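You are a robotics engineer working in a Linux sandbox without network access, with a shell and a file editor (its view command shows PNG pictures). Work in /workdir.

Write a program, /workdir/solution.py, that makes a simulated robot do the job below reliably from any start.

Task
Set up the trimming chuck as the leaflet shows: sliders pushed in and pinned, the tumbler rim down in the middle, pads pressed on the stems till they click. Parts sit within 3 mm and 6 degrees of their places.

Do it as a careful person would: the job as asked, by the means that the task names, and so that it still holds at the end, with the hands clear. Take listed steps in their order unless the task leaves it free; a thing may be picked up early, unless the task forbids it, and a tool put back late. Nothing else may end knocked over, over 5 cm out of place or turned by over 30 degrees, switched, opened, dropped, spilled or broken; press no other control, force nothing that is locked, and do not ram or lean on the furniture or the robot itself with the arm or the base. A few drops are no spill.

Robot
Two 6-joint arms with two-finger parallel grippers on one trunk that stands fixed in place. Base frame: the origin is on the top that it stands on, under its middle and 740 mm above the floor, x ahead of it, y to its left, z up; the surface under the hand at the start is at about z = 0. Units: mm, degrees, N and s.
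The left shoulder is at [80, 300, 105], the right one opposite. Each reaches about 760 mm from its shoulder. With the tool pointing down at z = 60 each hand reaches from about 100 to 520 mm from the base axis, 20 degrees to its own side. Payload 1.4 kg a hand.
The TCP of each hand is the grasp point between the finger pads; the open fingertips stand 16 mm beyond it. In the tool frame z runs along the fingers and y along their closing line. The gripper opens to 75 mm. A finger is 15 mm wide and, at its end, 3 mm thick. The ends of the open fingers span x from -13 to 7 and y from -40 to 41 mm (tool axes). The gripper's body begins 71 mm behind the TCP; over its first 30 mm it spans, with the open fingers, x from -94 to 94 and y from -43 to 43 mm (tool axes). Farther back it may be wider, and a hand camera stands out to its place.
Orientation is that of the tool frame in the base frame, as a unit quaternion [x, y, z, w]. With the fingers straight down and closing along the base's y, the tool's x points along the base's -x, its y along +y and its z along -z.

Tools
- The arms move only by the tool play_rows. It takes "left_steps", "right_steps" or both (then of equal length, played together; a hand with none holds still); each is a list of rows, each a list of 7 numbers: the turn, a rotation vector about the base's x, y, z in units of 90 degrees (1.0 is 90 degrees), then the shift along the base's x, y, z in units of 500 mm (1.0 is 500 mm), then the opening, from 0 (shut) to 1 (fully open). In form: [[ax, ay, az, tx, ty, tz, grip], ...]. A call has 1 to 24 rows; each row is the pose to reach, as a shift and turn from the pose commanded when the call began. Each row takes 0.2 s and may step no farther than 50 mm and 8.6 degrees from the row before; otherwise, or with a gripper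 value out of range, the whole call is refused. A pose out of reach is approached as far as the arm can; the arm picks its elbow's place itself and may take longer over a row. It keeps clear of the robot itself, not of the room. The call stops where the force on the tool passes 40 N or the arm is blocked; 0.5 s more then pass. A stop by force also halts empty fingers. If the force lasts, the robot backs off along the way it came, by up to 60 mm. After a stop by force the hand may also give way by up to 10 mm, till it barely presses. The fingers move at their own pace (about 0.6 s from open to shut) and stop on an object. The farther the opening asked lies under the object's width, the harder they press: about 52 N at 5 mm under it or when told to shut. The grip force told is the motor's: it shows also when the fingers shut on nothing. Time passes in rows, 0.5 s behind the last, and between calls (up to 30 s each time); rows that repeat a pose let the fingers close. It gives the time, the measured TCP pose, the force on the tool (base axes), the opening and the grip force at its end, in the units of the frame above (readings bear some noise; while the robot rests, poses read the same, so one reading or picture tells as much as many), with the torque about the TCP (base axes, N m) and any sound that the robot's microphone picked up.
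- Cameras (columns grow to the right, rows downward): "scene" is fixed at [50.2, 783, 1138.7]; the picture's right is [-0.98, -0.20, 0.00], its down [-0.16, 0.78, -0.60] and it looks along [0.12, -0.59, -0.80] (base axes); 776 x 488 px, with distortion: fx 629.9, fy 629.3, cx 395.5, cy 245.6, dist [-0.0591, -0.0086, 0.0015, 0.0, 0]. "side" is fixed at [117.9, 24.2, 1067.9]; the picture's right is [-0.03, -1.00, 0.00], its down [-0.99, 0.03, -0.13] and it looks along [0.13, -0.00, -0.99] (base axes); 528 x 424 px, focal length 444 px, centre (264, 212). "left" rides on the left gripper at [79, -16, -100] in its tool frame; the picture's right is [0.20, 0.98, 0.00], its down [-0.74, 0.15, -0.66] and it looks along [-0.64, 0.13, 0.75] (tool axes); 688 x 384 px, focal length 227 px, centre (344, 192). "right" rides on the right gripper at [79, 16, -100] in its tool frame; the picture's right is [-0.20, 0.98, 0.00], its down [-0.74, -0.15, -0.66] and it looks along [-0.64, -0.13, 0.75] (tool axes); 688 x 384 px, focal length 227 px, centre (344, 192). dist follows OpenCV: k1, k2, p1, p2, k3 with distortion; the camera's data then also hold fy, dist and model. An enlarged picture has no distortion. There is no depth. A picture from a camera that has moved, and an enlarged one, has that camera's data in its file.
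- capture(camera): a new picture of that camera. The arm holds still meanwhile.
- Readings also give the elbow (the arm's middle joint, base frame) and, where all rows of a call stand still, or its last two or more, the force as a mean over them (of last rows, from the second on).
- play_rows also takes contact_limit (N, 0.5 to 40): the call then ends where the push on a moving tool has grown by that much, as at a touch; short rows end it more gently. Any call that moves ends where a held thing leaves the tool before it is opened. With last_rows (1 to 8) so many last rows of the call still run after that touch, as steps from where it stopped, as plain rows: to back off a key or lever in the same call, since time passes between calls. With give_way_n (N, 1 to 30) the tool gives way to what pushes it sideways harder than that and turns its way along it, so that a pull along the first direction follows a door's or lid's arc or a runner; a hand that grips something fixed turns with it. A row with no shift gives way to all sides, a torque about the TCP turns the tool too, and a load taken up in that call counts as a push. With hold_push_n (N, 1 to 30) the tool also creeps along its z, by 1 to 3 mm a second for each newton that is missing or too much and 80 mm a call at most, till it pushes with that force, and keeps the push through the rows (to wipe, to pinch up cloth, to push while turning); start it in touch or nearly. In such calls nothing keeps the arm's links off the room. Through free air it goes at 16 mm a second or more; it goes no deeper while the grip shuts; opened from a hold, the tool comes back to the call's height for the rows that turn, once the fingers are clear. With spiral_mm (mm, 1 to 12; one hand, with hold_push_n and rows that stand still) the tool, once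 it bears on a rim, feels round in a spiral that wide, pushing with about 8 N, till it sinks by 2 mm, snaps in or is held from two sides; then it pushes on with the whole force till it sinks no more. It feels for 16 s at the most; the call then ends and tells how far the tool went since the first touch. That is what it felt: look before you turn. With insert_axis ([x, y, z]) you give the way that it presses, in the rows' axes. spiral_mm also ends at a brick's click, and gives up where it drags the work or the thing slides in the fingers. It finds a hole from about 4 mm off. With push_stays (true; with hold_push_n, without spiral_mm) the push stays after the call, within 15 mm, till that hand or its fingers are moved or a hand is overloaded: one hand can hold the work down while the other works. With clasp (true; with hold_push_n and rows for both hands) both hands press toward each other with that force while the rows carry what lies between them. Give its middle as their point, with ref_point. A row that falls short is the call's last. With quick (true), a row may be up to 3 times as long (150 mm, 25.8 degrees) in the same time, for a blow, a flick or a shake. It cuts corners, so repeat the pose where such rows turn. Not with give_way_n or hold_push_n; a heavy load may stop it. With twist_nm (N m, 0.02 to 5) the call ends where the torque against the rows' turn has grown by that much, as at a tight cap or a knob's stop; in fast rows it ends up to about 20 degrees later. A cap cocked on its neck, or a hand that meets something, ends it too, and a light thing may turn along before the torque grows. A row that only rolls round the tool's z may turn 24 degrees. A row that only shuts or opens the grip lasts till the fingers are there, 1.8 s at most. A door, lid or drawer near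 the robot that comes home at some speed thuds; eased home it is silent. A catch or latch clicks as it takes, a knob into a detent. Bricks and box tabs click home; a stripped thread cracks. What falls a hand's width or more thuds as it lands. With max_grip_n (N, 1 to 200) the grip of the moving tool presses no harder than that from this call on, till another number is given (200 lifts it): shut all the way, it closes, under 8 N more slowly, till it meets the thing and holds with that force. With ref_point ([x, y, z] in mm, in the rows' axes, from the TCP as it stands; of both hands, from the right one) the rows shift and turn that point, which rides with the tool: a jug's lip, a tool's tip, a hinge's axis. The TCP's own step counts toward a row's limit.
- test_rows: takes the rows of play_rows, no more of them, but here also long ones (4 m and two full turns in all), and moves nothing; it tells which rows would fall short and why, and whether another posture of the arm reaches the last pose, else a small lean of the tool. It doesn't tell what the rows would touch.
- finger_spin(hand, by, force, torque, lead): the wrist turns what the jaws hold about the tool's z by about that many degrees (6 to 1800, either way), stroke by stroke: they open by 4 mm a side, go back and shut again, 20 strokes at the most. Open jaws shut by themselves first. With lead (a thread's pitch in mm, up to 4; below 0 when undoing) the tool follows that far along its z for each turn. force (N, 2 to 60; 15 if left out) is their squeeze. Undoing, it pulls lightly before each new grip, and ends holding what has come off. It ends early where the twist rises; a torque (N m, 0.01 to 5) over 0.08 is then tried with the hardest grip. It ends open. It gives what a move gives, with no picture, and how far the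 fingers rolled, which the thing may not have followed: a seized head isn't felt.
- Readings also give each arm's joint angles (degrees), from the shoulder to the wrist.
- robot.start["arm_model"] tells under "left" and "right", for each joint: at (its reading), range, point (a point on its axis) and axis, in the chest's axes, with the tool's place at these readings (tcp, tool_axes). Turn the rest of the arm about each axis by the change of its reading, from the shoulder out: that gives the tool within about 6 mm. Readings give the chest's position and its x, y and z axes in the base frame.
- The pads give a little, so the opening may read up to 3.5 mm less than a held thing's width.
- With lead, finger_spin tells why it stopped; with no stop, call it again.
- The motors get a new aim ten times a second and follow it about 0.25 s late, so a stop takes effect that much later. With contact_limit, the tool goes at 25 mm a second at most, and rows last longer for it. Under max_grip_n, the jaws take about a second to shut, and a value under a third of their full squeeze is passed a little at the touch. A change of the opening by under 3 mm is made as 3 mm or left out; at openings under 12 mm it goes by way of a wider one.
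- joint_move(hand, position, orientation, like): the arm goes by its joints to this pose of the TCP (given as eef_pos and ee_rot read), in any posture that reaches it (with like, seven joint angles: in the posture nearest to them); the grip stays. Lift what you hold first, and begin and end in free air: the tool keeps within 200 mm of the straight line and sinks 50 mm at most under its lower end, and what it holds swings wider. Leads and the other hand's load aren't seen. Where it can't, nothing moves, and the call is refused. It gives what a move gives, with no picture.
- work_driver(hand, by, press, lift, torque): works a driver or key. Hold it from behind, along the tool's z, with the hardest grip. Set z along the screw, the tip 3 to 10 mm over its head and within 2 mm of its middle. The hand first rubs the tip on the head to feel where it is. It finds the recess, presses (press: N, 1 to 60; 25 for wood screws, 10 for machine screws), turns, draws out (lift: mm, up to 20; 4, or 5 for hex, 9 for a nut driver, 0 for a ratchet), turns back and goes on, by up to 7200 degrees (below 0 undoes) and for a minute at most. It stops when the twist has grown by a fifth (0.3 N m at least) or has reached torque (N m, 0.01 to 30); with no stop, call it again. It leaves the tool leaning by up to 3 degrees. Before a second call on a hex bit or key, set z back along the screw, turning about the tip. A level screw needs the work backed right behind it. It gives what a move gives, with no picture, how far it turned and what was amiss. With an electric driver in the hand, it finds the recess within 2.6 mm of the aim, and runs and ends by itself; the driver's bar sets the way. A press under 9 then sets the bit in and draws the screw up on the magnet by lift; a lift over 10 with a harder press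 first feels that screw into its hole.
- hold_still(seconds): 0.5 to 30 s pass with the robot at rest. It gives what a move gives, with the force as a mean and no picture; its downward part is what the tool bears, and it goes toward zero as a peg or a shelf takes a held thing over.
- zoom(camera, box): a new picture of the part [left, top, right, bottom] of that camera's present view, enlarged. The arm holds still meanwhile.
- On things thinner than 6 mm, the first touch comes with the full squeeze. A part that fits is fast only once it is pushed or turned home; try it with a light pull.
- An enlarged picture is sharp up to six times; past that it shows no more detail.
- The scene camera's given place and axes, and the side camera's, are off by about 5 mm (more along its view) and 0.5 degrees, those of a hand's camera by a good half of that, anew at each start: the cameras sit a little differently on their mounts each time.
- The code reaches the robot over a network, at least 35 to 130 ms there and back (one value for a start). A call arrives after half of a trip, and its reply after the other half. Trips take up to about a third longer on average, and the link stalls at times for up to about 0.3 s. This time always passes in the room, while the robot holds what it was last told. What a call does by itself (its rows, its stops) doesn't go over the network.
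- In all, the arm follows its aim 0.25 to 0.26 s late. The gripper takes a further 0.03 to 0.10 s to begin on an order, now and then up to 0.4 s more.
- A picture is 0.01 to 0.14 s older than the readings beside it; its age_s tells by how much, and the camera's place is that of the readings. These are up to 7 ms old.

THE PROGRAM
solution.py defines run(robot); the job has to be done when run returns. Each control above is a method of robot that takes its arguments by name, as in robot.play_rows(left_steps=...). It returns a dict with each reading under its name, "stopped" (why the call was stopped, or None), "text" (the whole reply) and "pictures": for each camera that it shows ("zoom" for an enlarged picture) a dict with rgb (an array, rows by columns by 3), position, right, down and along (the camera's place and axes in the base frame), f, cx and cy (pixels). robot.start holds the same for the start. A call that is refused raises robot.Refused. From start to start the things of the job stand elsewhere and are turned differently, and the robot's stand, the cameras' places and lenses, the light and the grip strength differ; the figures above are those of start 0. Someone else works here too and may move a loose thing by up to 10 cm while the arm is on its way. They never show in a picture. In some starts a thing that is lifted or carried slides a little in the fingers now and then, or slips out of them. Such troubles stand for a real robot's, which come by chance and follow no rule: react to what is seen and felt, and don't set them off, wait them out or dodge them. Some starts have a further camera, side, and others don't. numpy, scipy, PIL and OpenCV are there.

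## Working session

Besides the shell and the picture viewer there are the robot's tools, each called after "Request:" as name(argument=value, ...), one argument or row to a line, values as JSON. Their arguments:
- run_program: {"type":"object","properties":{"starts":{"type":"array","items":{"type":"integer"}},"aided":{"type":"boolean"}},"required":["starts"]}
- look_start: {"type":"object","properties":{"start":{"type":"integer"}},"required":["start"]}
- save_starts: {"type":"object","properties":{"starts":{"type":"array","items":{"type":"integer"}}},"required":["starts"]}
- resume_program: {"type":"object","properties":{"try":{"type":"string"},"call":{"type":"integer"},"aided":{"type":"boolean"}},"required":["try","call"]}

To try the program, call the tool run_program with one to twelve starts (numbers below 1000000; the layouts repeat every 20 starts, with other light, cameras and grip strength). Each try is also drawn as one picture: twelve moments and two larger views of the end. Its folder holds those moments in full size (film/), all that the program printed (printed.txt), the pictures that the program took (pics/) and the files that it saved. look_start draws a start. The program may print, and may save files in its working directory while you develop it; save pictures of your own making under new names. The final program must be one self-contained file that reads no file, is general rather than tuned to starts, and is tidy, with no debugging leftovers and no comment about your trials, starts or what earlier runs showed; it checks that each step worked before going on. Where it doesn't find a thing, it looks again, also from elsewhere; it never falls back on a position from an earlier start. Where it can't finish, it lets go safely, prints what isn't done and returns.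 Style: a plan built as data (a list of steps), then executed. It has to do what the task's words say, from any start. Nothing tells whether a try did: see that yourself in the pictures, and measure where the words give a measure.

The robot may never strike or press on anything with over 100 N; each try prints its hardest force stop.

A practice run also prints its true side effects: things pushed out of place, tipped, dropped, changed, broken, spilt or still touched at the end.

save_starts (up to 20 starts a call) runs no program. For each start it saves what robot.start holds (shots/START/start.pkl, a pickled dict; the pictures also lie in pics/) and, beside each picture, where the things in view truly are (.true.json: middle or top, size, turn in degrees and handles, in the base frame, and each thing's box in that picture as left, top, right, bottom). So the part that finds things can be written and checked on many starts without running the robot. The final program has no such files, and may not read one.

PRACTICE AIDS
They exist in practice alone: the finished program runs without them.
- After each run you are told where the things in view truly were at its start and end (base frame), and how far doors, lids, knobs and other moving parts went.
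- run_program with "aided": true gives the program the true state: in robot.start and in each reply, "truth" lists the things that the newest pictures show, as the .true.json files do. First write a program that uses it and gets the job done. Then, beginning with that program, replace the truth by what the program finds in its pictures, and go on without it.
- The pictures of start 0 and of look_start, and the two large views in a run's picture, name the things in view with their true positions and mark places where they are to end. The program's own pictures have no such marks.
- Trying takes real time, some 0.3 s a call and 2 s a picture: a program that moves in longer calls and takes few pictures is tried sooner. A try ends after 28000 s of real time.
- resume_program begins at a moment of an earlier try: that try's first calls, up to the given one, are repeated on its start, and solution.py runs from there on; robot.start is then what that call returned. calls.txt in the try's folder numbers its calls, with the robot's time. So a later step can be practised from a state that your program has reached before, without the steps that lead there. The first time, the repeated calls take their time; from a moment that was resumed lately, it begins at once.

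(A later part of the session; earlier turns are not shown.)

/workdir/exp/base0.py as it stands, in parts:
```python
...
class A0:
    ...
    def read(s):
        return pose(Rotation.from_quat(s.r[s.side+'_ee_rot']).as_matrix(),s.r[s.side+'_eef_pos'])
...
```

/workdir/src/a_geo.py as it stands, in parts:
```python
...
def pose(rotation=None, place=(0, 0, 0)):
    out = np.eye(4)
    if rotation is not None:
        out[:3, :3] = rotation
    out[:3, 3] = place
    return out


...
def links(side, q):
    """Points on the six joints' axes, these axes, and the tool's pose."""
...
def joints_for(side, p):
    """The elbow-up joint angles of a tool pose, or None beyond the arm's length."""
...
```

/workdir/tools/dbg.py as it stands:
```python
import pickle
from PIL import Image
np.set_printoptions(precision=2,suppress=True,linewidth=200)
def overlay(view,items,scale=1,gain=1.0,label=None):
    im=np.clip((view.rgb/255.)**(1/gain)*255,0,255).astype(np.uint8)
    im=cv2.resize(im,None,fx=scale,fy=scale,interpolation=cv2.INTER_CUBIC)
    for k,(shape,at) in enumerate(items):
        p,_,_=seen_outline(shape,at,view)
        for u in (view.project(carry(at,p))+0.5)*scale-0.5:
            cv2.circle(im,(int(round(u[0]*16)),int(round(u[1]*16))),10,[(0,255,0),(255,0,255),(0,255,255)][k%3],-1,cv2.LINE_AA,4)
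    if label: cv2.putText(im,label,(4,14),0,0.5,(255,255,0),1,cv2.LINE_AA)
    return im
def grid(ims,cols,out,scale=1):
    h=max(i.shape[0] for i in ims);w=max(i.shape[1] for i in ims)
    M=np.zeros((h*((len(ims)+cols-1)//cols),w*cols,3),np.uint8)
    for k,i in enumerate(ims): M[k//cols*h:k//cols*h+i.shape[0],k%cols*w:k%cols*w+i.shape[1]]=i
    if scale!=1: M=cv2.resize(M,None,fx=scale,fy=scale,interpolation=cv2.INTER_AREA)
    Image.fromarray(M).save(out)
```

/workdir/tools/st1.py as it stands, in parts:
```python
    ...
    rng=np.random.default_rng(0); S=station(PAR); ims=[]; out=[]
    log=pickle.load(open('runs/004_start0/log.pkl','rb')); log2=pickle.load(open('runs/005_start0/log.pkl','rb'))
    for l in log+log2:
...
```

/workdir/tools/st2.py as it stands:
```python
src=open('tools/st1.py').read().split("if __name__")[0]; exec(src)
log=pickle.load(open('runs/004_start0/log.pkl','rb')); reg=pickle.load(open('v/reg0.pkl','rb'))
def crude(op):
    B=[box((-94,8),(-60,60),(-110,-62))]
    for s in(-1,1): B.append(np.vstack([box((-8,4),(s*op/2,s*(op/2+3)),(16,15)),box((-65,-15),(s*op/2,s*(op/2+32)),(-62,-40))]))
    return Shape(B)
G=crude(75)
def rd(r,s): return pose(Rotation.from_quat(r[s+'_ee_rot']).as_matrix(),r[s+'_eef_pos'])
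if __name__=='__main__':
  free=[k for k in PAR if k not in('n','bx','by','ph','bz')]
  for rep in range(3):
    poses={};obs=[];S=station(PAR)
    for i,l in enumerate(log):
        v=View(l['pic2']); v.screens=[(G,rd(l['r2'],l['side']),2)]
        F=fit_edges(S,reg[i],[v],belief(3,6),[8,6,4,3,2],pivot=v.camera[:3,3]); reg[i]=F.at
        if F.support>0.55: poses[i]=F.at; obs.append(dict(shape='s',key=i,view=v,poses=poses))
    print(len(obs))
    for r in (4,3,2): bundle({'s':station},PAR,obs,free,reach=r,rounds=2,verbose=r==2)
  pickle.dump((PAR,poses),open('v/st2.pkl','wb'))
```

```bash
cd /workdir && cat > tools/t1.py <<'E'
for f in 'src/a_geo.py src/b_fit.py tools/dbg.py'.split(): exec(open(f).read())
ims=[]
for s in (1,7,11):
    log,fr=pickle.load(open(f'runs/008_start{s}/log.pkl','rb'))
    for l in log[:3]:
        ims.append(l['zoom']['rgb'])
grid(ims,3,'v/a.png',.75)
E
python tools/t1.py
```

```text
(no output)
```

View /workdir/v/a.png

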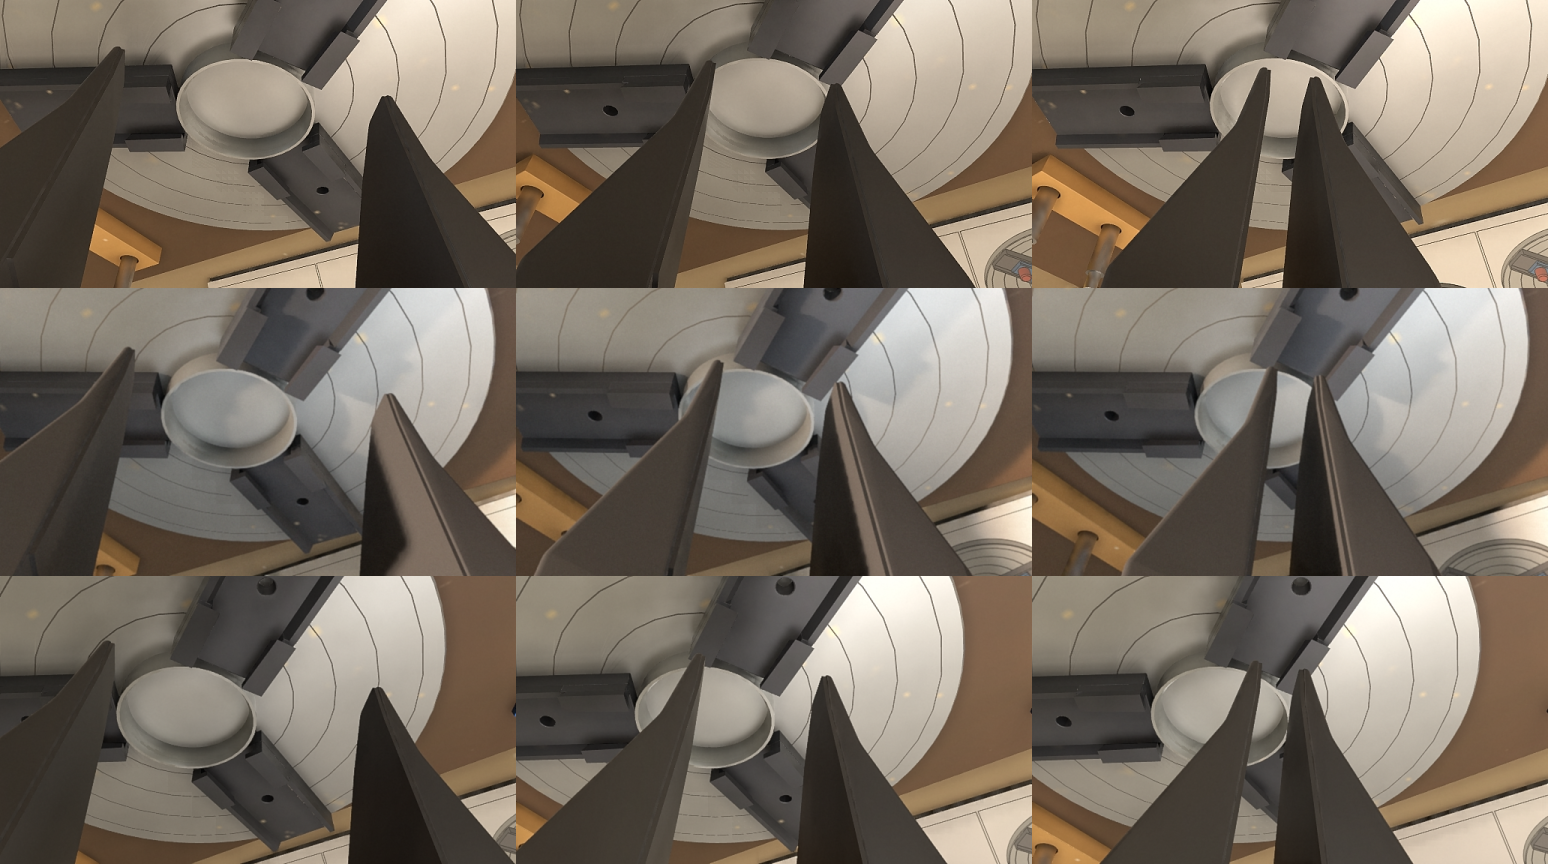

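```bash
cd /workdir && ls runs/002_start0 runs/002_start0/pics runs/003_start0/pics | head -60; cat tools/st4.py tools/st5.py tools/ba.py; cat exp/e1.py
```

```text
runs/002_start0:
calls.txt
film
film.png
pics
printed.txt
solution.py

runs/002_start0/pics:
000_left.json
000_left.png
000_right.json
000_right.png
000_scene.json
000_scene.png
000_side.json
000_side.png
001_zoom.json
001_zoom.png
002_zoom.json
002_zoom.png
003_zoom.json
003_zoom.png
004_zoom.json
004_zoom.png
005_zoom.json
005_zoom.png
006_zoom.json
006_zoom.png
007_zoom.json
007_zoom.png
008_zoom.json
008_zoom.png
009_zoom.json
009_zoom.png

runs/003_start0/pics:
000_left.json
000_left.png
000_right.json
000_right.png
000_scene.json
000_scene.png
000_side.json
000_side.png
023_left.json
023_left.png
024_zoom.json
024_zoom.png
028_left.json
028_left.png
exec(open('tools/st2.py').read().split("\nif __name__")[0])
PAR,out=pickle.load(open('v/st3.pkl','rb')); _,poses=pickle.load(open('v/st2.pkl','rb'))
W=pose(None,[355,50,0]); PAR.update(l0=50,l2=70,l3=90,l4=110,pz=28,pc=2,pr=120,ph=0,pw=13,prz=28,pyy=265)
poses2={};obs=[]
for i,(v,zs) in enumerate(out):
    poses2[i]=W.copy(); obs+=[dict(shape='s',key=i,view=v,poses=poses2,k=.6)]+[dict(shape='s',key=i,view=z,poses=poses2,k=1.5) for n,z in zs]
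for i,l in enumerate(log):
    if i in poses:
        v=View(l['pic2']); v.screens=[(G,rd(l['r2'],l['side']),2)]; poses2[100+i]=poses[i]; obs.append(dict(shape='s',key=100+i,view=v,poses=poses2,k=.6))
bundle({'s':station},PAR,obs,[],reach=6,rounds=3)
free=[k for k in PAR if k not in('n','pz','l0','l2','l3','l4','ph')]
for r in (6,4,3): bundle({'s':station},PAR,obs,free,reach=r,rounds=2,verbose=r==3)
for i,(v,zs) in enumerate(out):
    cam=W@inverse(poses2[i])@v.camera
    for x in [v]+[z for n,z in zs]: x.camera=cam; x.layers={}
pickle.dump((PAR,out),open('v/st4.pkl','wb'))
exec(open('tools/st2.py').read().split("\nif __name__")[0])
PAR,out=pickle.load(open('v/st4.pkl','rb'))
def slider(p):
    q=type('q',(),p)
    fl=lambda z:np.array([(-27,-q.w+q.c2,z),(-27+q.c,-q.w,z),(q.e,-q.w,z),(q.e,q.w,z),(-27+q.c,q.w,z),(-27,q.w-q.c2,z)])
    base=np.vstack([fl(-14),fl(q.fz)]); deck=box((q.t1,q.e),(-q.dw,q.dw),(q.fz,q.dz)); tow=box((q.t0,q.t1),(-q.tw,q.tw),(q.fz,q.tz))
    E=loop(fl(-14))+loop(fl(q.fz))[:5]+list(zip(fl(-14),fl(q.fz)))+[e for e in box_edges(deck) if e[1][0]>0]+box_edges(tow)+loop(circle(q.hr,q.tz,16)+[q.hx,0,0])+loop(circle(q.pr,q.dz,12)+[q.px,0,0])
    return Shape([base,deck,tow],E,spacing=0.937)
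P=dict(w=15.,c=3.,c2=3.,e=27.,fz=-10.,t0=-27.,t1=-3.,dw=11.,dz=-6.,tw=11.,tz=14.,hr=7.,hx=-15.,pr=3.4,px=15.)
S=slider(P); poses={}; obs=[]; ims=[]
for i in range(6,12):
  for k,(c,yaw) in {1:((373,228,26),76),2:((301,224,26),36)}.items():
    z=out[i][1][k][1]; at=pose(about(Z,yaw),c)
    if not z.shows(np.array([c])).all(): continue
    F=fit_edges(S,at,[z],belief([.1,.1,2],[2,2,.5]),[20,14,10,6,4]); poses[i,k]=F.at; obs.append(dict(shape='s',key=(i,k),view=z,poses=poses))
for r in (12,8,5,3): bundle({'s':slider},P,obs,[k for k in P if k not in('e',)],reach=r,rounds=3,verbose=r==3)
for k in poses: print(k,poses[k][:3,3],np.degrees(turn_vector(poses[k])))
S=slider(P); ims=[overlay(o['view'],[(S,poses[o['key']])],gain=1.5) for o in obs][:4]
def rev(name,build,P,cases,fix=()):
    S=build(P); poses={};obs=[]
    for n,(z,c) in enumerate(cases):
        if not z.shows(np.array([c])).all(): continue
        F=fit_edges(S,pose(None,c),[z],belief(.1,[2,2,.2]),[20,14,10,6,4]); poses[n]=F.at; obs.append(dict(shape='s',key=n,view=z,poses=poses))
    for r in (12,8,5,3): bundle({'s':build},P,obs,[k for k in P if k not in fix],reach=r,rounds=3,verbose=r==3)
    print([poses[k][:3,3] for k in poses]); S=build(P); ims.append(overlay(obs[0]['view'],[(S,poses[obs[0]['key']])],gain=1.5))
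rev('pin',lambda p:turned_shape([[(p['r'],p['z0']),(p['r'],p['z1']),(p['r1'],18)]],[(p['r'],p['z0']),(p['r'],p['z1']),(p['r1'],18)],.937),dict(r=9.,z0=0.,z1=16.,r1=7.),[(out[i][1][3][1],(390,315,28)) for i in range(6,12)]+[(out[12][1][k][1],(445-55*k,315,28)) for k in range(3)],('z0',))
rev('stem',lambda p:turned_shape([[(p['r'],14),(p['r'],p['z0'])],[(p['r1'],p['z0']),(p['r1'],p['z1']),(p['r2'],p['z2'])]],[(p['r'],p['z0']),(p['r1'],p['z0']),(p['r1'],p['z1']),(p['r2'],p['z2'])],.937),dict(r=6.,z0=48.,r1=4.,z1=59.,r2=3.,z2=60.),[(out[i][1][k][1],(445-50*k,-125,12)) for i in (13,14,15) for k in range(2)],('r',))
rev('pad',lambda p:turned_shape([[(p['r'],p['z0']),(p['r'],p['z1']),(p['r1'],20)]],[(p['r'],p['z0']),(p['r'],p['z1']),(p['r1'],20)],.937),dict(r=17.,z0=2.,z1=18.,r1=15.),[(out[i][1][k][1],(442,-187,12)) for i in (13,14,15) for k in (0,4)],('r',))
rev('tum',lambda p:turned_shape([[(p['r'],0),(p['r0'],p['z1']),(p['r1'],85)]],[(p['r'],0),(p['r0'],p['z1']),(p['r1'],85)],.937),dict(r=28.,r0=21.,z1=83.,r1=19.),[(out[i][1][0][1],(170,-149,0)) for i in (16,17)],('r',))
grid(ims,3,'v/a.png',.9)
def bundle(builders,params,obs,free,reach=3,rounds=3,verbose=True):
    """obs: list of dict(shape=name, key=posekey, view=View); poses dict key->pose in obs[i]['poses']; priors by key"""
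    poses=obs[0]['poses']
    for it in range(rounds):
        shapes={n:b(params) for n,b in builders.items()}
        alt={k:{n:b({**params,k:params[k]+1e-4}) for n,b in builders.items()} for k in free}
        keys=sorted(set(o['key'] for o in obs)); K=len(free); N=K+6*len(keys)
        H=np.zeros((N,N)); g=np.zeros(N); res=[]
        for o in obs:
            S,v,at=shapes[o['shape']],o['view'],poses[o['key']]
            eye=carry(inverse(at),v.camera[:3,3]); P,T,D=S.outline(eye)
            seen=v.shows(carry(at,P),4); seen[seen]=~S.hides(P[seen],eye,-0.12)
            if seen.sum()<5: continue
            W=carry(at,P[seen]); px,nr,off,st=find_edges(v,W,T[seen]@at[:3,:3].T,D[seen],reach*o.get('k',1))
            w_=reach*0.4*o.get('k',1)
            tr=st**2/(st**2+100)/(1+(off/w_)**2)**2; pk=tr.argmax(1)[:,None]
            m,w=np.take_along_axis(off,pk,1)[:,0],np.take_along_axis(tr,pk,1)[:,0]
            J=np.zeros((len(m),N)); j=K+6*keys.index(o['key'])
            J[:,j:j+6]=edge_terms(v,W,nr,at[:3,3])
            for i,k in enumerate(free):
                P2=alt[k][o['shape']].outline(eye)[0]
                if len(P2)==len(P): J[:,i]=((v.project(carry(at,P2[seen]))-px)*nr).sum(1)/1e-4
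                
            H+=(J*w[:,None]).T@J; g+=J.T@(w*m); res.append((np.sqrt((w*m*m).sum()/w.sum())))
        H+=np.diag(np.r_[np.full(K,1.0),np.tile([100,100,100,.05,.05,.05],len(keys))])
        d=np.linalg.solve(H,g); sd=np.sqrt(np.diag(np.linalg.inv(H)))
        for i,k in enumerate(free): params[k]+=d[i]
        for i,k in enumerate(keys): poses[k]=moved(poses[k],d[K+6*i:K+6*i+6],poses[k][:3,3])
    if verbose: print('rms %.2f'%np.mean(res),' '.join('%s=%.2f(%.2f)'%(k,params[k],sd[i]) for i,k in enumerate(free)))
    return params
def run(robot):
    rng=np.random.default_rng(1)
    L,R=A0(robot,'left'),A0(robot,'right')
    log=[]
    PC=[t for t in robot.start['truth'] if t['name']=='chuck plate'][0]['centre']
    for a,o in((L,R),(R,L)):
        sg=1 if a is L else -1
        o.go(hand_pose([250,-sg*450,140],-sg*30,10))
        a.go(hand_pose([330,sg*250,150],0,15))
        n=0
        while n<22:
            hd=-sg*35+rng.uniform(-100,100); d=np.array([math.cos(math.radians(hd)),math.sin(math.radians(hd)),0])
            p=hand_pose(np.array([PC[0],PC[1],0])+d*rng.uniform(-10,60)+[rng.uniform(-30,30),rng.uniform(-30,30),rng.uniform(105,160)],hd,rng.uniform(-10,25))
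            q=joints_for(a.side,p)
            if slack(a.side,q)<3 or carry(p,[-94,0,-100])[0]>500: continue
            n+=1
            a.go(p); r1=a.r
            full=robot.capture(camera=a.side)['pictures'][a.side]
            ps=[tool_at(a.side,q+np.radians([.6,.6,.8,1.5,1.5,1.5])*(-1)**i*(1-i/8)) for i in range(9)]
            a.play(ps); r2=a.r
            full2=robot.capture(camera=a.side)['pictures'][a.side]
            log.append(dict(side=a.side,cmd=p,r1=r1,r2=r2,pic1=full,pic2=full2))
        a.go(hand_pose([330,sg*250,150],0,15))
    pickle.dump(log,open('log.pkl','wb'))
```

```bash
cd /workdir && python - <<'E'
for f in 'src/a_geo.py src/b_fit.py tools/dbg.py'.split(): exec(open(f).read())
PAR,out=pickle.load(open('v/st4.pkl','rb')); print({k:round(float(v),2) for k,v in PAR.items()})
import glob
fs=sorted(glob.glob('runs/003_start0/pics/*zoom.png')); print(fs)
ims=[np.array(Image.open(f).convert('RGB')) for f in fs]
grid(ims[:9],3,'v/a.png',.8)
E
```

```text
{'bx': 139.01, 'by': 308.42, 'bz': 11.66, 'pz': 28.0, 'pc': 1.05, 'pr': 119.96, 'ro': 31.89, 'ri': 30.39, 'rz': 39.78, 'c0': 31.98, 'c1': 116.75, 'cw': 20.96, 'cf': 35.69, 'wz': 40.32, 'wi': 15.36, 'wt': 17.97, 'l1': 60.05, 'li': 11.83, 'lz': 43.36, 'hx': 74.03, 'hr': 3.48, 'ph': 0.0, 'px0': -39.79, 'px1': 109.21, 'pw': 13.04, 'pyy': 264.72, 'prz': 27.64, 'sx0': -25.9, 'sx1': 105.91, 'sw': 15.85, 'syy': -174.72, 'srz': 25.54, 'l0': 50.0, 'l2': 70.0, 'l3': 90.0, 'l4': 110.0, 'n': 28.0}
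['runs/003_start0/pics/024_zoom.png']
```

View /workdir/v/a.png

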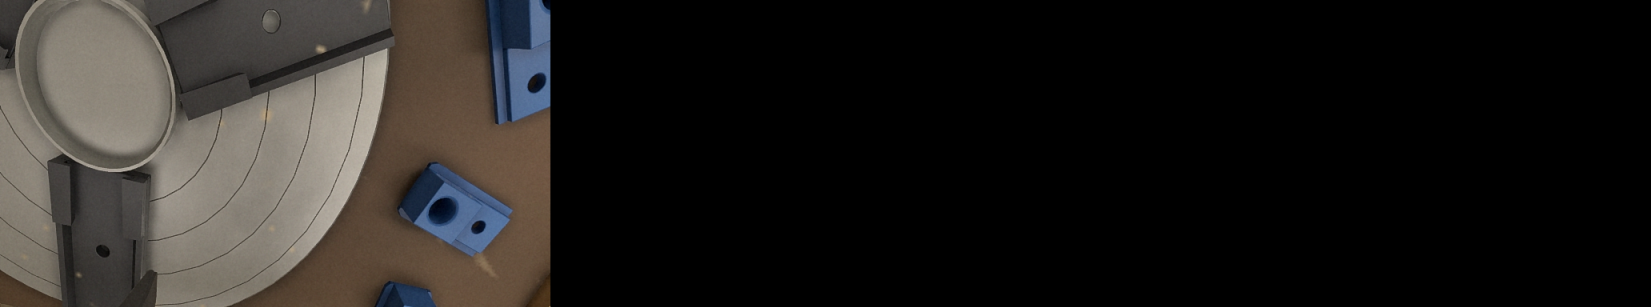

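```bash
cd /workdir && python - <<'E'
for f in 'src/a_geo.py src/b_fit.py tools/dbg.py'.split(): exec(open(f).read())
import glob
fs=sorted(glob.glob('runs/002_start0/pics/*zoom.png'))
ims=[np.array(Image.open(f).convert('RGB')) for f in fs]
grid(ims[:9],3,'v/a.png',.75)
E
```

```text
(no output)
```

View /workdir/v/a.png

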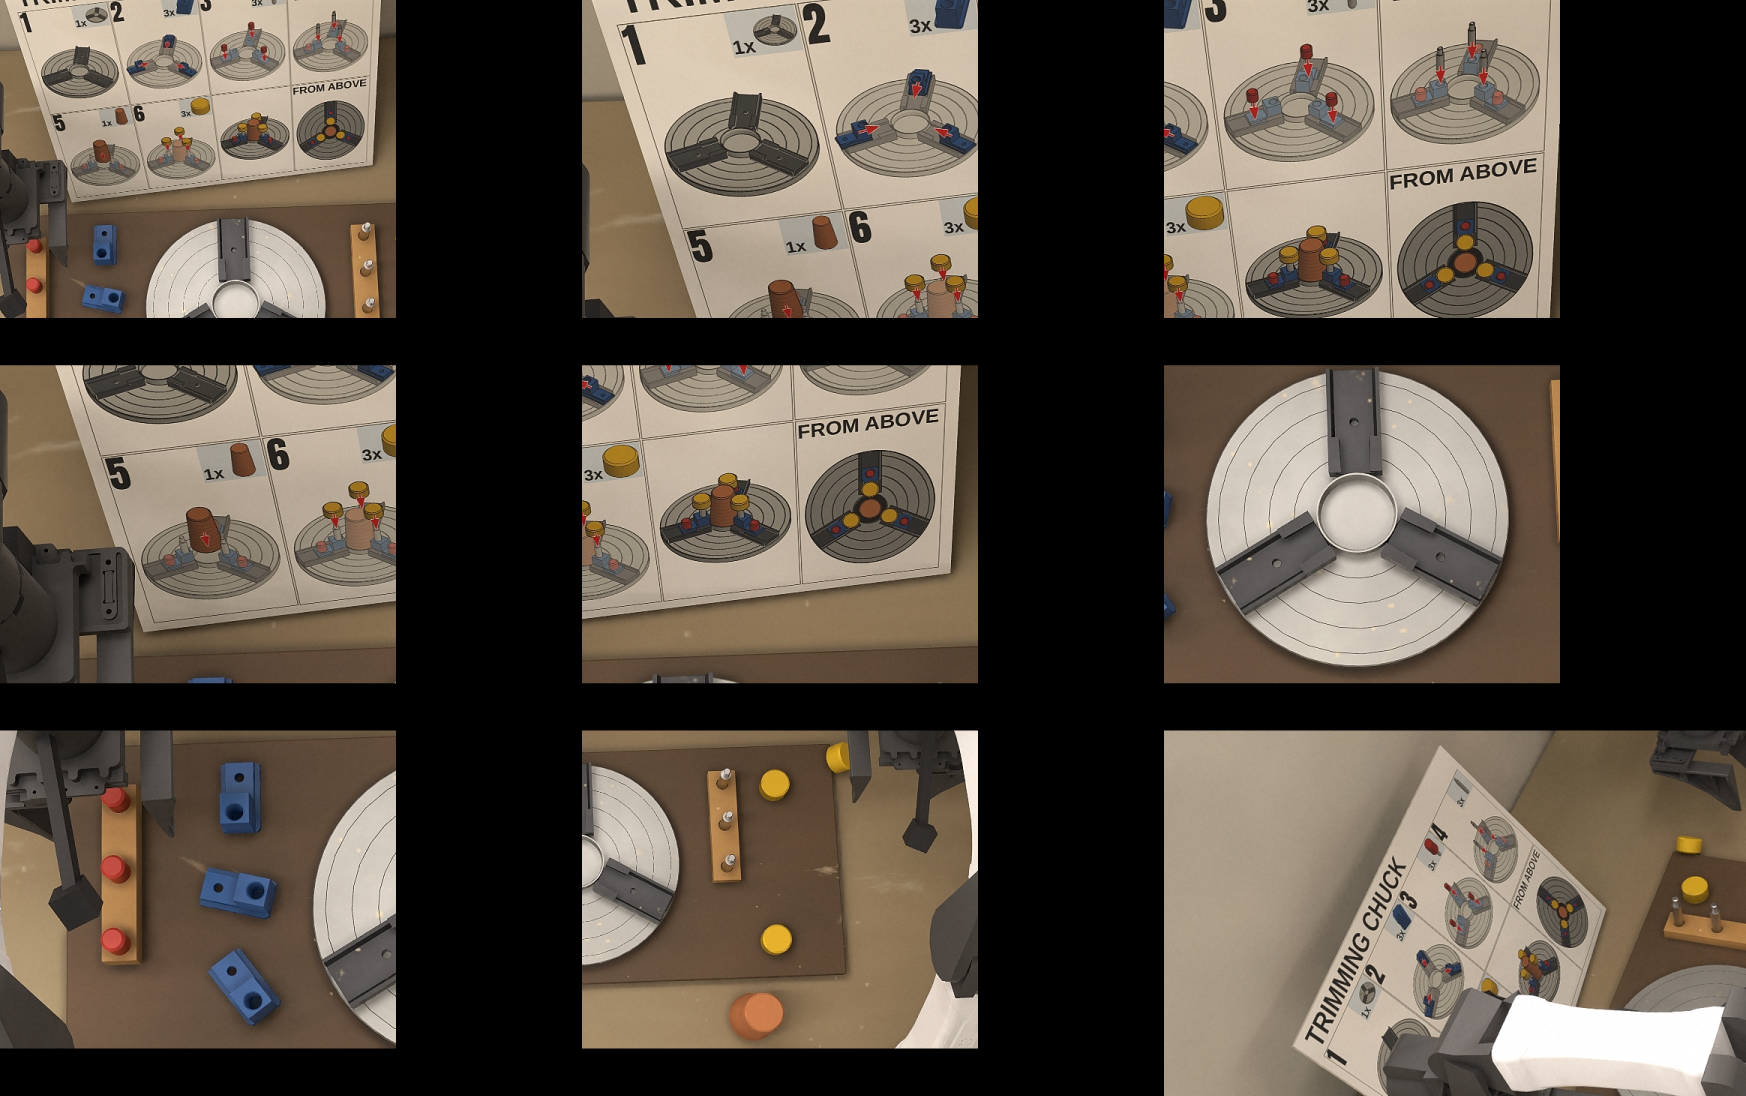

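```bash
cd /workdir && cat > tools/t1.py <<'E'
for f in 'src/a_geo.py src/b_fit.py tools/dbg.py'.split(): exec(open(f).read())
ims=[]
for s,k in ((7,0),(7,2),(11,3),(11,5)):
    log,fr=pickle.load(open(f'runs/008_start{s}/log.pkl','rb'))
    l=log[k]; print(l['r'][l['side']+'_opening'])
    ims.append((255*(l['zoom']['rgb']/255.)**.55).astype(np.uint8))
ims.append((255*(log[0]['full']['rgb']/255.)**.55).astype(np.uint8));ims.append((255*(log[5]['full']['rgb']/255.)**.55).astype(np.uint8))
grid(ims,2,'v/a.png',1.2)
def rd(r,s): return pose(Rotation.from_quat(r[s+'_ee_rot']).as_matrix(),r[s+'_eef_pos'])
for s in (1,7,11):
    log,fr=pickle.load(open(f'runs/008_start{s}/log.pkl','rb'))
    D=[];T=[]
    for q,r in fr:
        p=rd(r,'left'); m=joints_for('left',p); P,A,_=links('left',m)
        tau=np.array([A[j]@(np.cross(p[:3,3]-P[j],r['left_ft_force'])/1000+r['left_wrist_torque']) for j in range(6)])
        D.append(q-m);T.append(tau)
    D=np.array(D);T=np.array(T)
    print(s,[ '%.1f %.2f %.3f'%(*np.polyfit(D[:,j],T[:,j],1),np.std(T[:,j]-np.polyval(np.polyfit(D[:,j],T[:,j],1),D[:,j]))) for j in range(6)])
    if s==7:
        for d,(q,r) in list(zip(D,fr))[:40]: print(np.degrees(q-fr[0][0]),np.degrees(q-d-fr[0][0]),np.degrees(d))
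print(r['text'])
E
python tools/t1.py
```

```text
75.1
11.5
75.1
11.6
1 ['-1.0 -0.00 0.165', '32.3 0.14 0.279', '-92.9 0.18 0.638', '73.6 0.22 0.387', '-8.1 -0.01 0.077', '-2.0 0.00 0.038']
7 ['-27.8 -0.04 0.199', '24.9 0.07 0.233', '-107.5 -0.25 0.546', '84.3 -0.02 0.440', '-12.9 0.02 0.087', '0.2 0.00 0.036']
[0. 0. 0. 0. 0. 0.] [ 0.12 -0.55  0.53 -0.22  0.07  0.14] [-0.12  0.55 -0.53  0.22 -0.07 -0.14]
[ 0.12  0.25 -0.25  0.25  0.25  0.25] [ 0.12 -0.48  0.51 -0.27  0.08  0.15] [ 0.01  0.73 -0.76  0.52  0.17  0.1 ]
[ 0.25  0.5  -0.5   0.5   0.5   0.5 ] [ 0.24 -0.41  0.21 -0.04  0.07  0.17] [ 0.01  0.91 -0.71  0.54  0.43  0.33]
[ 0.37  0.75 -0.75  0.75  0.75  0.75] [ 0.17  0.02 -0.19  0.4   0.42  0.34] [ 0.21  0.73 -0.56  0.35  0.33  0.41]
[ 0.5  1.  -1.   1.   1.   1. ] [ 0.26  0.52 -0.59  0.84  0.62  0.75] [ 0.24  0.48 -0.41  0.16  0.38  0.25]
[ 0.62  1.25 -1.25  1.25  1.25  1.25] [ 0.23  0.5  -0.54  0.77  0.88  1.02] [ 0.39  0.75 -0.71  0.48  0.37  0.23]
[ 0.75  1.5  -1.5   1.5   1.5   1.5 ] [ 0.46  1.05 -1.21  1.55  1.03  1.27] [ 0.29  0.45 -0.29 -0.05  0.47  0.23]
[ 0.87  1.75 -1.75  1.75  1.75  1.75] [ 0.7   1.1  -1.28  1.56  1.03  1.28] [ 0.18  0.65 -0.47  0.19  0.72  0.47]
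[ 0.75  1.5  -1.5   1.5   1.5   1.5 ] [ 0.58  1.11 -1.33  1.54  1.17  1.29] [ 0.17  0.39 -0.17 -0.04  0.33  0.21]
[ 0.62  1.25 -1.25  1.25  1.25  1.25] [ 0.61  1.06 -1.26  1.45  0.95  1.26] [ 0.01  0.19  0.01 -0.2   0.3  -0.01]
[ 0.5  1.  -1.   1.   1.   1. ] [ 0.52  0.95 -1.1   1.07  1.06  1.2 ] [-0.02  0.05  0.1  -0.07 -0.06 -0.2 ]
[ 0.37  0.75 -0.75  0.75  0.75  0.75] [ 0.62  0.96 -1.06  1.01  0.68  0.75] [-0.24 -0.21  0.31 -0.26  0.07 -0.  ]
[ 0.25  0.5  -0.5   0.5   0.5   0.5 ] [ 0.4   0.95 -0.77  0.77  0.8   0.86] [-0.15 -0.45  0.27 -0.27 -0.3  -0.36]
[ 0.12  0.25 -0.25  0.25  0.25  0.25] [ 0.37  0.83 -0.62  0.52  0.49  0.39] [-0.25 -0.58  0.37 -0.27 -0.24 -0.14]
[0. 0. 0. 0. 0. 0.] [ 0.29  0.69 -0.37  0.53  0.46  0.36] [-0.29 -0.69  0.37 -0.53 -0.46 -0.36]
[-0.12 -0.25  0.25 -0.25 -0.25 -0.25] [ 0.3   0.32 -0.13  0.27 -0.04 -0.04] [-0.43 -0.57  0.38 -0.52 -0.21 -0.21]
[-0.25 -0.5   0.5  -0.5  -0.5  -0.5 ] [ 0.17  0.25 -0.06  0.09 -0.23 -0.37] [-0.42 -0.75  0.56 -0.59 -0.27 -0.13]
[-0.37 -0.75  0.75 -0.75 -0.75 -0.75] [-0.06  0.07  0.17 -0.22 -0.27 -0.54] [-0.32 -0.82  0.58 -0.53 -0.48 -0.21]
[-0.5 -1.   1.  -1.  -1.  -1. ] [-0.14 -0.26  0.57 -0.39 -0.6  -0.8 ] [-0.36 -0.74  0.43 -0.61 -0.4  -0.2 ]
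[-0.62 -1.25  1.25 -1.25 -1.25 -1.25] [-0.35 -0.97  1.39 -1.18 -0.88 -1.09] [-0.27 -0.28 -0.14 -0.07 -0.37 -0.16]
[-0.75 -1.5   1.5  -1.5  -1.5  -1.5 ] [-0.6  -1.05  1.5  -1.35 -0.94 -1.09] [-0.15 -0.45  0.   -0.15 -0.56 -0.41]
[-0.87 -1.75  1.75 -1.75 -1.75 -1.75] [-0.56 -1.16  1.65 -1.6  -1.25 -1.37] [-0.32 -0.59  0.1  -0.15 -0.5  -0.38]
[-1. -2.  2. -2. -2. -2.] [-0.67 -1.38  1.75 -1.69 -1.55 -1.6 ] [-0.33 -0.62  0.25 -0.31 -0.45 -0.4 ]
[-1.12 -2.25  2.25 -2.25 -2.25 -2.25] [-0.73 -1.49  1.79 -1.83 -1.87 -2.03] [-0.39 -0.76  0.46 -0.42 -0.38 -0.22]
[-1. -2.  2. -2. -2. -2.] [-0.73 -1.45  1.81 -1.85 -1.77 -2.19] [-0.27 -0.55  0.19 -0.15 -0.23  0.19]
[-0.87 -1.75  1.75 -1.75 -1.75 -1.75] [-0.68 -1.41  1.76 -1.83 -1.77 -2.19] [-0.19 -0.34 -0.01  0.08  0.02  0.44]
[-0.75 -1.5   1.5  -1.5  -1.5  -1.5 ] [-0.49 -1.45  1.77 -1.7  -1.81 -2.03] [-0.26 -0.05 -0.27  0.2   0.31  0.53]
[-0.62 -1.25  1.25 -1.25 -1.25 -1.25] [-0.61 -1.47  1.8  -1.72 -1.43 -1.82] [-0.01  0.22 -0.55  0.47  0.18  0.57]
[-0.5 -1.   1.  -1.  -1.  -1. ] [-0.43 -1.43  1.7  -1.41 -1.36 -1.24] [-0.07  0.43 -0.7   0.41  0.36  0.24]
[-0.37 -0.75  0.75 -0.75 -0.75 -0.75] [-0.41 -1.43  1.7  -1.41 -1.36 -1.26] [ 0.03  0.68 -0.95  0.66  0.61  0.51]
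[-0.25 -0.5   0.5  -0.5  -0.5  -0.5 ] [-0.43 -1.22  1.3  -1.13 -1.02 -0.89] [ 0.18  0.72 -0.8   0.63  0.52  0.39]
[-0.12 -0.25  0.25 -0.25 -0.25 -0.25] [-0.27 -0.73  0.87 -0.65 -0.82 -0.66] [ 0.15  0.48 -0.62  0.4   0.57  0.41]
[ 0.  0.  0.  0. -0.  0.] [-0.07 -0.72  0.72 -0.48 -0.71 -0.51] [ 0.07  0.72 -0.72  0.48  0.71  0.51]
[ 0.12  0.25 -0.25  0.25  0.25  0.25] [ 0.08 -0.53  0.61 -0.47 -0.49 -0.26] [ 0.05  0.78 -0.86  0.72  0.74  0.51]
[ 0.25  0.5  -0.5   0.5   0.5   0.5 ] [ 0.14  0.1  -0.05  0.15 -0.07  0.02] [ 0.11  0.4  -0.45  0.35  0.57  0.48]
[ 0.37  0.75 -0.75  0.75  0.75  0.75] [0.33 0.05 0.01 0.07 0.07 0.08] [ 0.04  0.7  -0.76  0.68  0.68  0.67]
[ 0.5  1.  -1.   1.   1.   1. ] [ 0.29  0.54 -0.39  0.55  0.39  0.47] [ 0.21  0.46 -0.61  0.45  0.61  0.53]
[ 0.62  1.25 -1.25  1.25  1.25  1.25] [ 0.48  0.64 -0.59  0.8   0.46  0.64] [ 0.14  0.61 -0.66  0.45  0.79  0.61]
[ 0.75  1.5  -1.5   1.5   1.5   1.5 ] [ 0.49  0.8  -0.57  1.12  0.92  1.13] [ 0.26  0.7  -0.93  0.38  0.58  0.37]
[ 0.87  1.75 -1.75  1.75  1.75  1.75] [ 0.69  1.   -0.94  1.32  1.03  1.29] [ 0.18  0.75 -0.81  0.43  0.72  0.46]
11 ['-42.4 -0.00 0.188', '28.6 0.11 0.248', '-97.8 0.04 0.660', '81.2 0.15 0.517', '-11.6 0.02 0.109', '0.4 0.00 0.040']
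time_s: 52.4
left_eef_pos: [314.2, 94.4, 103.2]
left_ee_rot: [0.378, 0.925, -0.01, 0.036]
left_ft_force: [3.5, -1.6, 1.3]
left_wrist_torque: [0.08, -0.04, 0.04]
left_opening: 10.8
left_grip_force: 0.1
left_joint angles: [39.7, 17.9, 0.0, 88.2, 69.7, 90.1, -4.8]
left_elbow: [138.0, 235.0, 356.0]
right_eef_pos: [249.6, -450.7, 140.4]
right_ee_rot: [0.26, 0.962, -0.025, 0.079]
right_ft_force: [1.9, -0.6, 0.2]
right_wrist_torque: [-0.03, 0.01, -0.02]
right_opening: 75.1
right_grip_force: 0.2
right_joint angles: [-37.7, -5.7, 0.0, 105.6, 70.6, 89.1, -7.4]
right_elbow: [54.9, -296.0, 368.0]
left joints allow a turn about the tool's z of: [110.0, -130.0]
chest position: [-0.2, -0.1, 104.8]
chest axes: [[1.0, 0.0, 0.0], [0.0, 1.0, 0.0], [0.0, 0.0, 1.0]]
```

View /workdir/v/a.png

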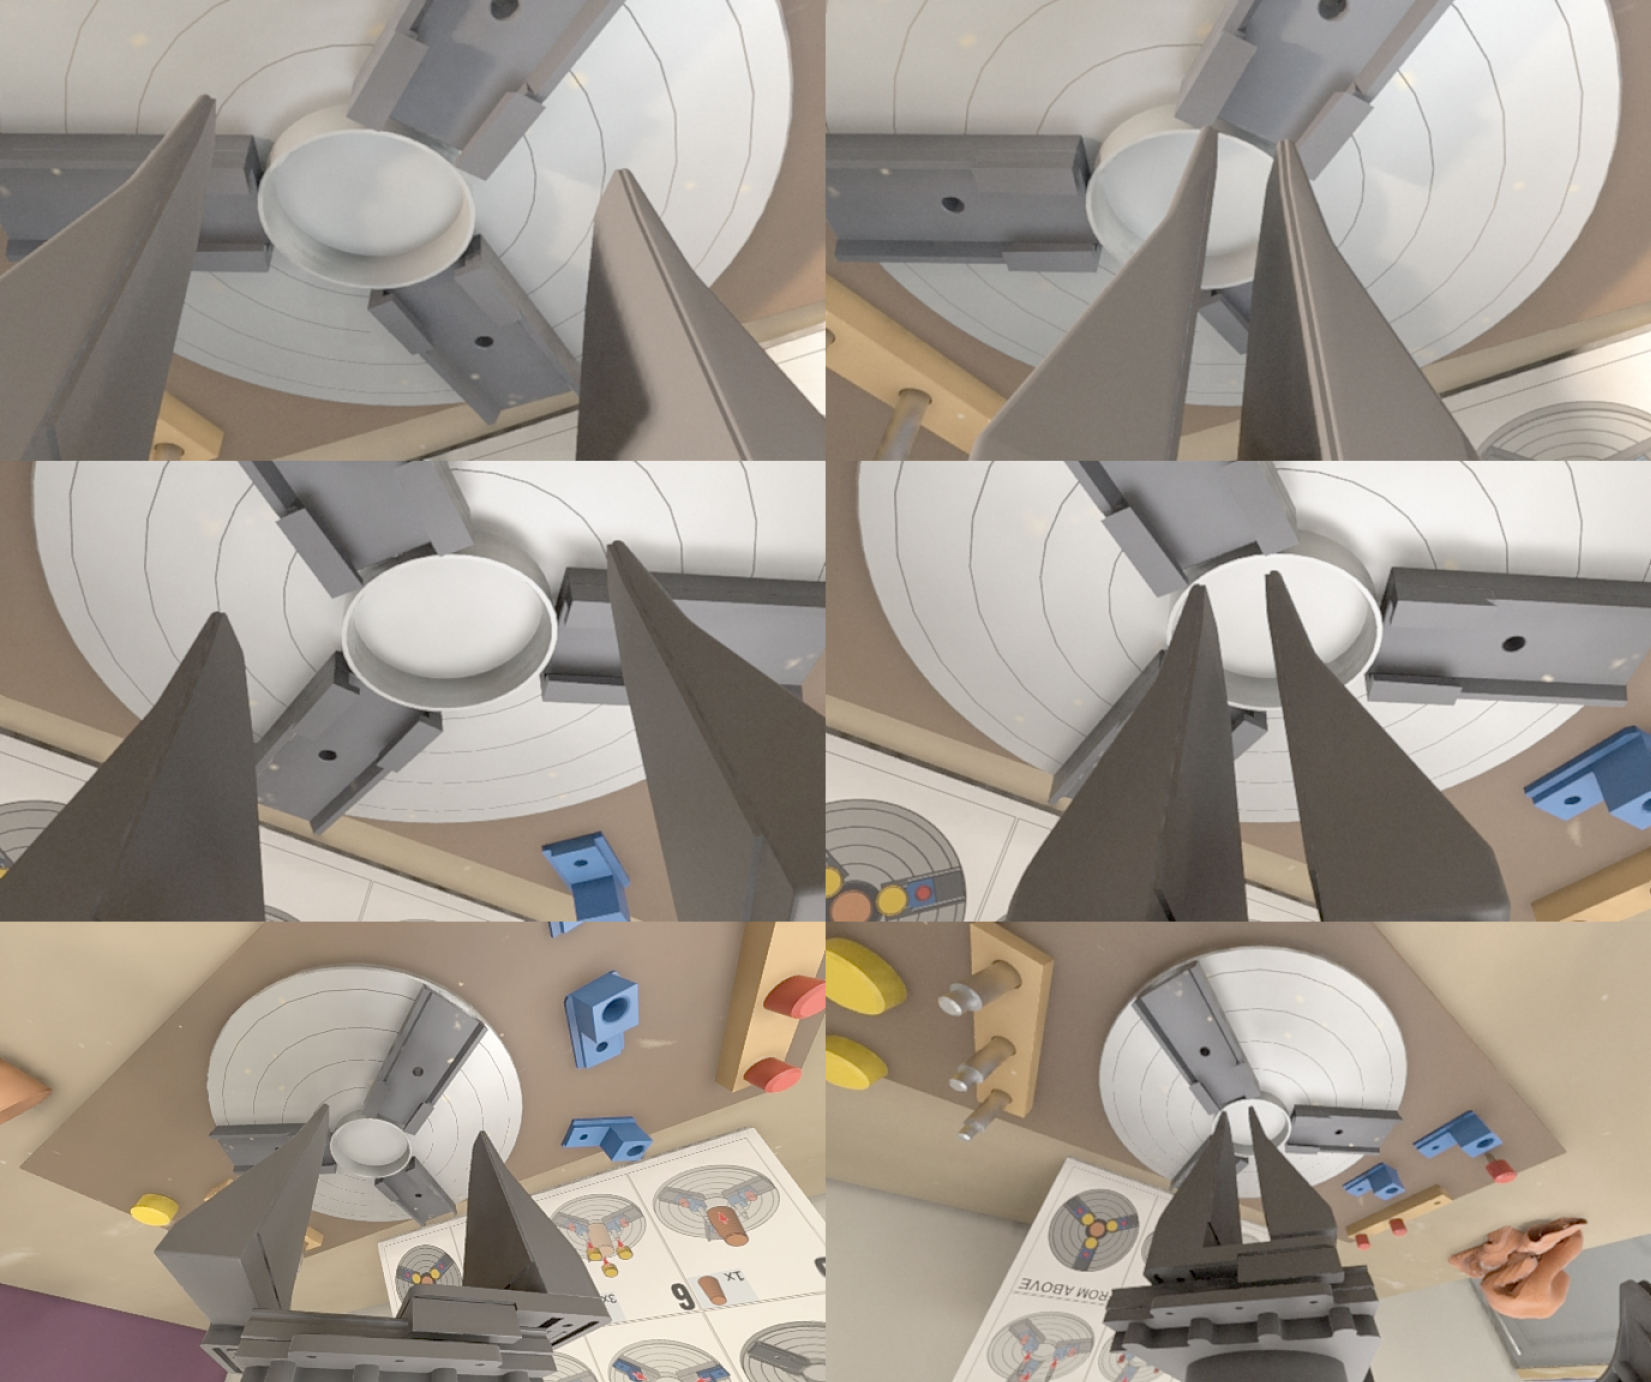

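```bash
cd /workdir && cat > tools/t1.py <<'E'
for f in 'src/a_geo.py src/b_fit.py tools/dbg.py'.split(): exec(open(f).read())
def rd(r,s): return pose(Rotation.from_quat(r[s+'_ee_rot']).as_matrix(),r[s+'_eef_pos'])
log=pickle.load(open('runs/004_start0/log.pkl','rb'))
for side in('left','right'):
    Q=np.array([np.degrees(joints_for(side,rd(l[k],side))) for l in log for k in('r1','r2') if l['side']==side]); J=np.array([l[k][side+'_joint angles'] for l in log for k in('r1','r2') if l['side']==side])
    A=np.c_[J[:,[0,1,3,4,5,6]],np.ones(len(J))]; c=np.linalg.lstsq(A,Q,rcond=None)[0]; print(c.T,(A@c-Q).std(0),J[:,2].std())
    print(Q[:3],J[:3])
log,fr=pickle.load(open(f'runs/008_start7/log.pkl','rb'))
print(repr(fr[0][1]['left_eef_pos']),repr(fr[0][1]['left_ee_rot']),repr(fr[0][1]['left_joint angles']))
for q,r in fr[:34]: print(np.degrees(q-fr[0][0])[1].round(2),np.array(r['left_joint angles'])-fr[0][1]['left_joint angles'],r['left_ft_force'],r['left_wrist_torque'])
print(log[0]['full']['position'],log[0]['full']['along'],log[1]['full']['position'],log[1]['zoom']['position'],log[1]['r']['left_eef_pos'],log[0]['r']['left_eef_pos'])
E
python tools/t1.py
```

```text
[[ -1.     0.     0.    -0.    -0.     0.    -0.15]
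 [  0.     1.    -0.    -0.     0.    -0.     0.49]
 [ -0.    -0.     1.     0.    -0.     0.   -89.84]
 [ -0.    -0.    -0.     1.     0.    -0.   -90.  ]
 [ -0.    -0.01  -0.     0.     1.    -0.   -89.73]
 [  0.    -0.     0.    -0.     0.     1.    -0.  ]] [0.03 0.06 0.09 0.07 0.05 0.06] 0.0
[[-37.59  38.18 -37.53  -6.11   0.55   5.48]
 [-37.89  38.75 -38.03  -5.7    0.49   5.32]
 [-37.8   24.55 -16.44 -21.35 -19.86 -53.6 ]] [[ 37.6  38.1   0.   52.6  83.8  90.5   5.5]
 [ 37.9  38.7   0.   52.   84.3  90.4   5.3]
 [ 37.8  24.5   0.   73.6  68.7  70.1 -53.5]]
[[  1.     0.     0.     0.    -0.     0.    -0.07]
 [ -0.01   0.99  -0.    -0.    -0.01   0.     1.74]
 [  0.03   0.01   1.01   0.     0.01  -0.   -93.28]
 [ -0.02  -0.01  -0.     1.    -0.01   0.   -87.68]
 [ -0.    -0.    -0.    -0.    -1.    -0.    90.25]
 [ -0.01  -0.    -0.    -0.    -0.    -1.     0.99]] [0.03 0.11 0.18 0.13 0.06 0.05] 0.0
[[ 53.7   42.78 -50.65 -14.37   2.51   6.41]
 [ 54.07  43.91 -52.45 -13.74   2.85   6.66]
 [ 50.31  31.55 -21.26 -32.01   6.98  17.06]] [[ 53.8  42.6   0.   39.7  75.4  87.6  -6.4]
 [ 54.1  43.9   0.   37.5  76.3  87.2  -6.5]
 [ 50.3  31.5   0.   68.8  57.9  83.  -17.1]]
[312.8, 94.9, 105.5] [0.377, 0.925, -0.014, 0.041] [39.6, 16.8, 0.0, 89.0, 69.2, 89.9, -4.7]
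0.0 [0. 0. 0. 0. 0. 0. 0.] [-3.6, 2.6, -2.3] [-0.02, -0.01, -0.03]
0.25 [ 0.   0.1  0.  -0.1  0.   0.   0. ] [-2.0, 1.5, -1.1] [-0.02, -0.08, -0.01]
0.5 [-0.1  0.1  0.  -0.3  0.2  0.   0.1] [-2.7, 2.2, -0.6] [-0.06, -0.02, 0.01]
0.75 [ 0.   0.6  0.  -0.7  0.6  0.3  0.2] [-2.7, 2.8, -1.1] [-0.01, -0.04, 0.01]
1.0 [-0.1  1.1  0.  -1.1  1.1  0.6  0.6] [-3.3, 1.9, -2.3] [-0.05, -0.01, -0.04]
1.25 [-0.2  1.1  0.  -1.1  1.1  0.7  0.9] [-3.1, 1.4, -1.2] [-0.08, 0.02, -0.05]
1.5 [-0.3  1.6  0.  -1.8  1.8  0.9  1.1] [-3.6, 2.7, -1.6] [-0.04, 0.0, -0.03]
1.75 [-0.5  1.6  0.  -1.8  1.8  1.   1.2] [-2.4, 1.8, -1.2] [-0.04, -0.01, -0.05]
1.5 [-0.4  1.6  0.  -1.8  1.7  1.   1.2] [1.7, -0.2, -0.3] [-0.04, 0.05, 0.01]
1.25 [-0.5  1.6  0.  -1.8  1.7  0.9  1.2] [0.5, -0.5, 0.7] [0.01, 0.01, 0.01]
1.0 [-0.4  1.6  0.  -1.7  1.4  0.9  1. ] [1.7, -2.4, 1.6] [0.04, 0.02, 0.0]
0.75 [-0.5  1.5  0.  -1.6  1.3  0.6  0.6] [2.6, -3.3, 1.5] [0.08, -0.01, 0.05]
0.5 [-0.2  1.5  0.  -1.3  1.1  0.7  0.6] [3.1, -1.1, 1.4] [0.02, 0.05, 0.05]
0.25 [-0.2  1.5  0.  -1.2  0.9  0.4  0.2] [3.7, -1.5, 1.0] [0.07, 0.01, 0.07]
0.0 [-0.1  1.3  0.  -1.   0.9  0.4  0.2] [3.7, -2.5, 1.0] [0.06, 0.01, 0.02]
-0.25 [-0.1  0.9  0.  -0.6  0.4 -0.1 -0.2] [4.6, -4.5, 1.1] [0.09, 0.01, 0.04]
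-0.5 [ 0.   0.8  0.  -0.5  0.2 -0.3 -0.5] [3.0, -2.4, 1.7] [0.09, 0.02, 0.06]
-0.75 [ 0.2  0.7  0.  -0.4  0.  -0.4 -0.7] [4.1, -1.8, 1.2] [0.04, 0.01, 0.03]
-1.0 [ 0.4  0.3  0.   0.  -0.2 -0.6 -0.9] [3.6, -1.5, 0.6] [0.07, 0.01, 0.01]
-1.25 [ 0.5 -0.4  0.   0.9 -1.  -0.9 -1.1] [4.5, -2.7, 1.5] [0.04, -0.02, 0.03]
-1.5 [ 0.7 -0.5  0.   1.  -1.1 -1.1 -1.3] [2.1, -2.0, 1.0] [0.03, -0.01, 0.04]
-1.75 [ 0.7 -0.6  0.   1.1 -1.3 -1.4 -1.6] [3.3, -2.0, -0.2] [0.08, 0.0, 0.06]
-2.0 [ 0.8 -0.8  0.   1.2 -1.5 -1.7 -1.9] [2.0, -1.2, 0.5] [0.07, -0.04, 0.06]
-2.25 [ 0.9 -1.   0.   1.3 -1.6 -1.9 -2.2] [2.4, -1.5, 0.0] [0.03, -0.03, -0.03]
-2.0 [ 0.9 -0.9  0.   1.3 -1.6 -1.9 -2.4] [-0.3, 0.5, -1.1] [-0.01, 0.0, -0.01]
-1.75 [ 0.8 -0.9  0.   1.3 -1.6 -1.9 -2.4] [0.0, -0.7, -0.2] [0.01, -0.03, 0.03]
-1.5 [ 0.7 -0.9  0.   1.3 -1.5 -1.9 -2.2] [-1.4, 1.4, -0.5] [-0.01, -0.02, 0.0]
-1.25 [ 0.7 -0.9  0.   1.3 -1.5 -1.6 -2. ] [-0.4, -0.4, -1.2] [-0.02, 0.04, -0.04]
-1.0 [ 0.6 -0.9  0.   1.2 -1.2 -1.4 -1.4] [-2.6, 1.1, -1.1] [-0.05, -0.02, -0.03]
-0.75 [ 0.6 -0.9  0.   1.2 -1.2 -1.4 -1.4] [-2.3, 0.3, -1.1] [-0.05, -0.02, 0.02]
-0.5 [ 0.6 -0.7  0.   0.8 -0.9 -1.1 -1. ] [-2.9, 1.6, -1.1] [-0.06, -0.03, -0.06]
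-0.25 [ 0.4 -0.2  0.   0.4 -0.4 -0.9 -0.8] [-3.4, 2.2, -2.4] [-0.07, 0.01, -0.04]
0.0 [ 0.2 -0.1  0.   0.1 -0.2 -0.7 -0.6] [-2.7, 2.0, -1.6] [-0.05, -0.03, -0.04]
0.25 [ 0.1  0.1  0.   0.  -0.2 -0.6 -0.4] [-0.7, -0.2, -0.2] [-0.04, 0.01, -0.04]
[238.1 142.7 198.9] [ 0.6  -0.4  -0.69] [238.3 142.8 198.8] [238.3 142.8 198.8] [312.9, 94.0, 105.8] [312.8, 94.1, 105.7]
```

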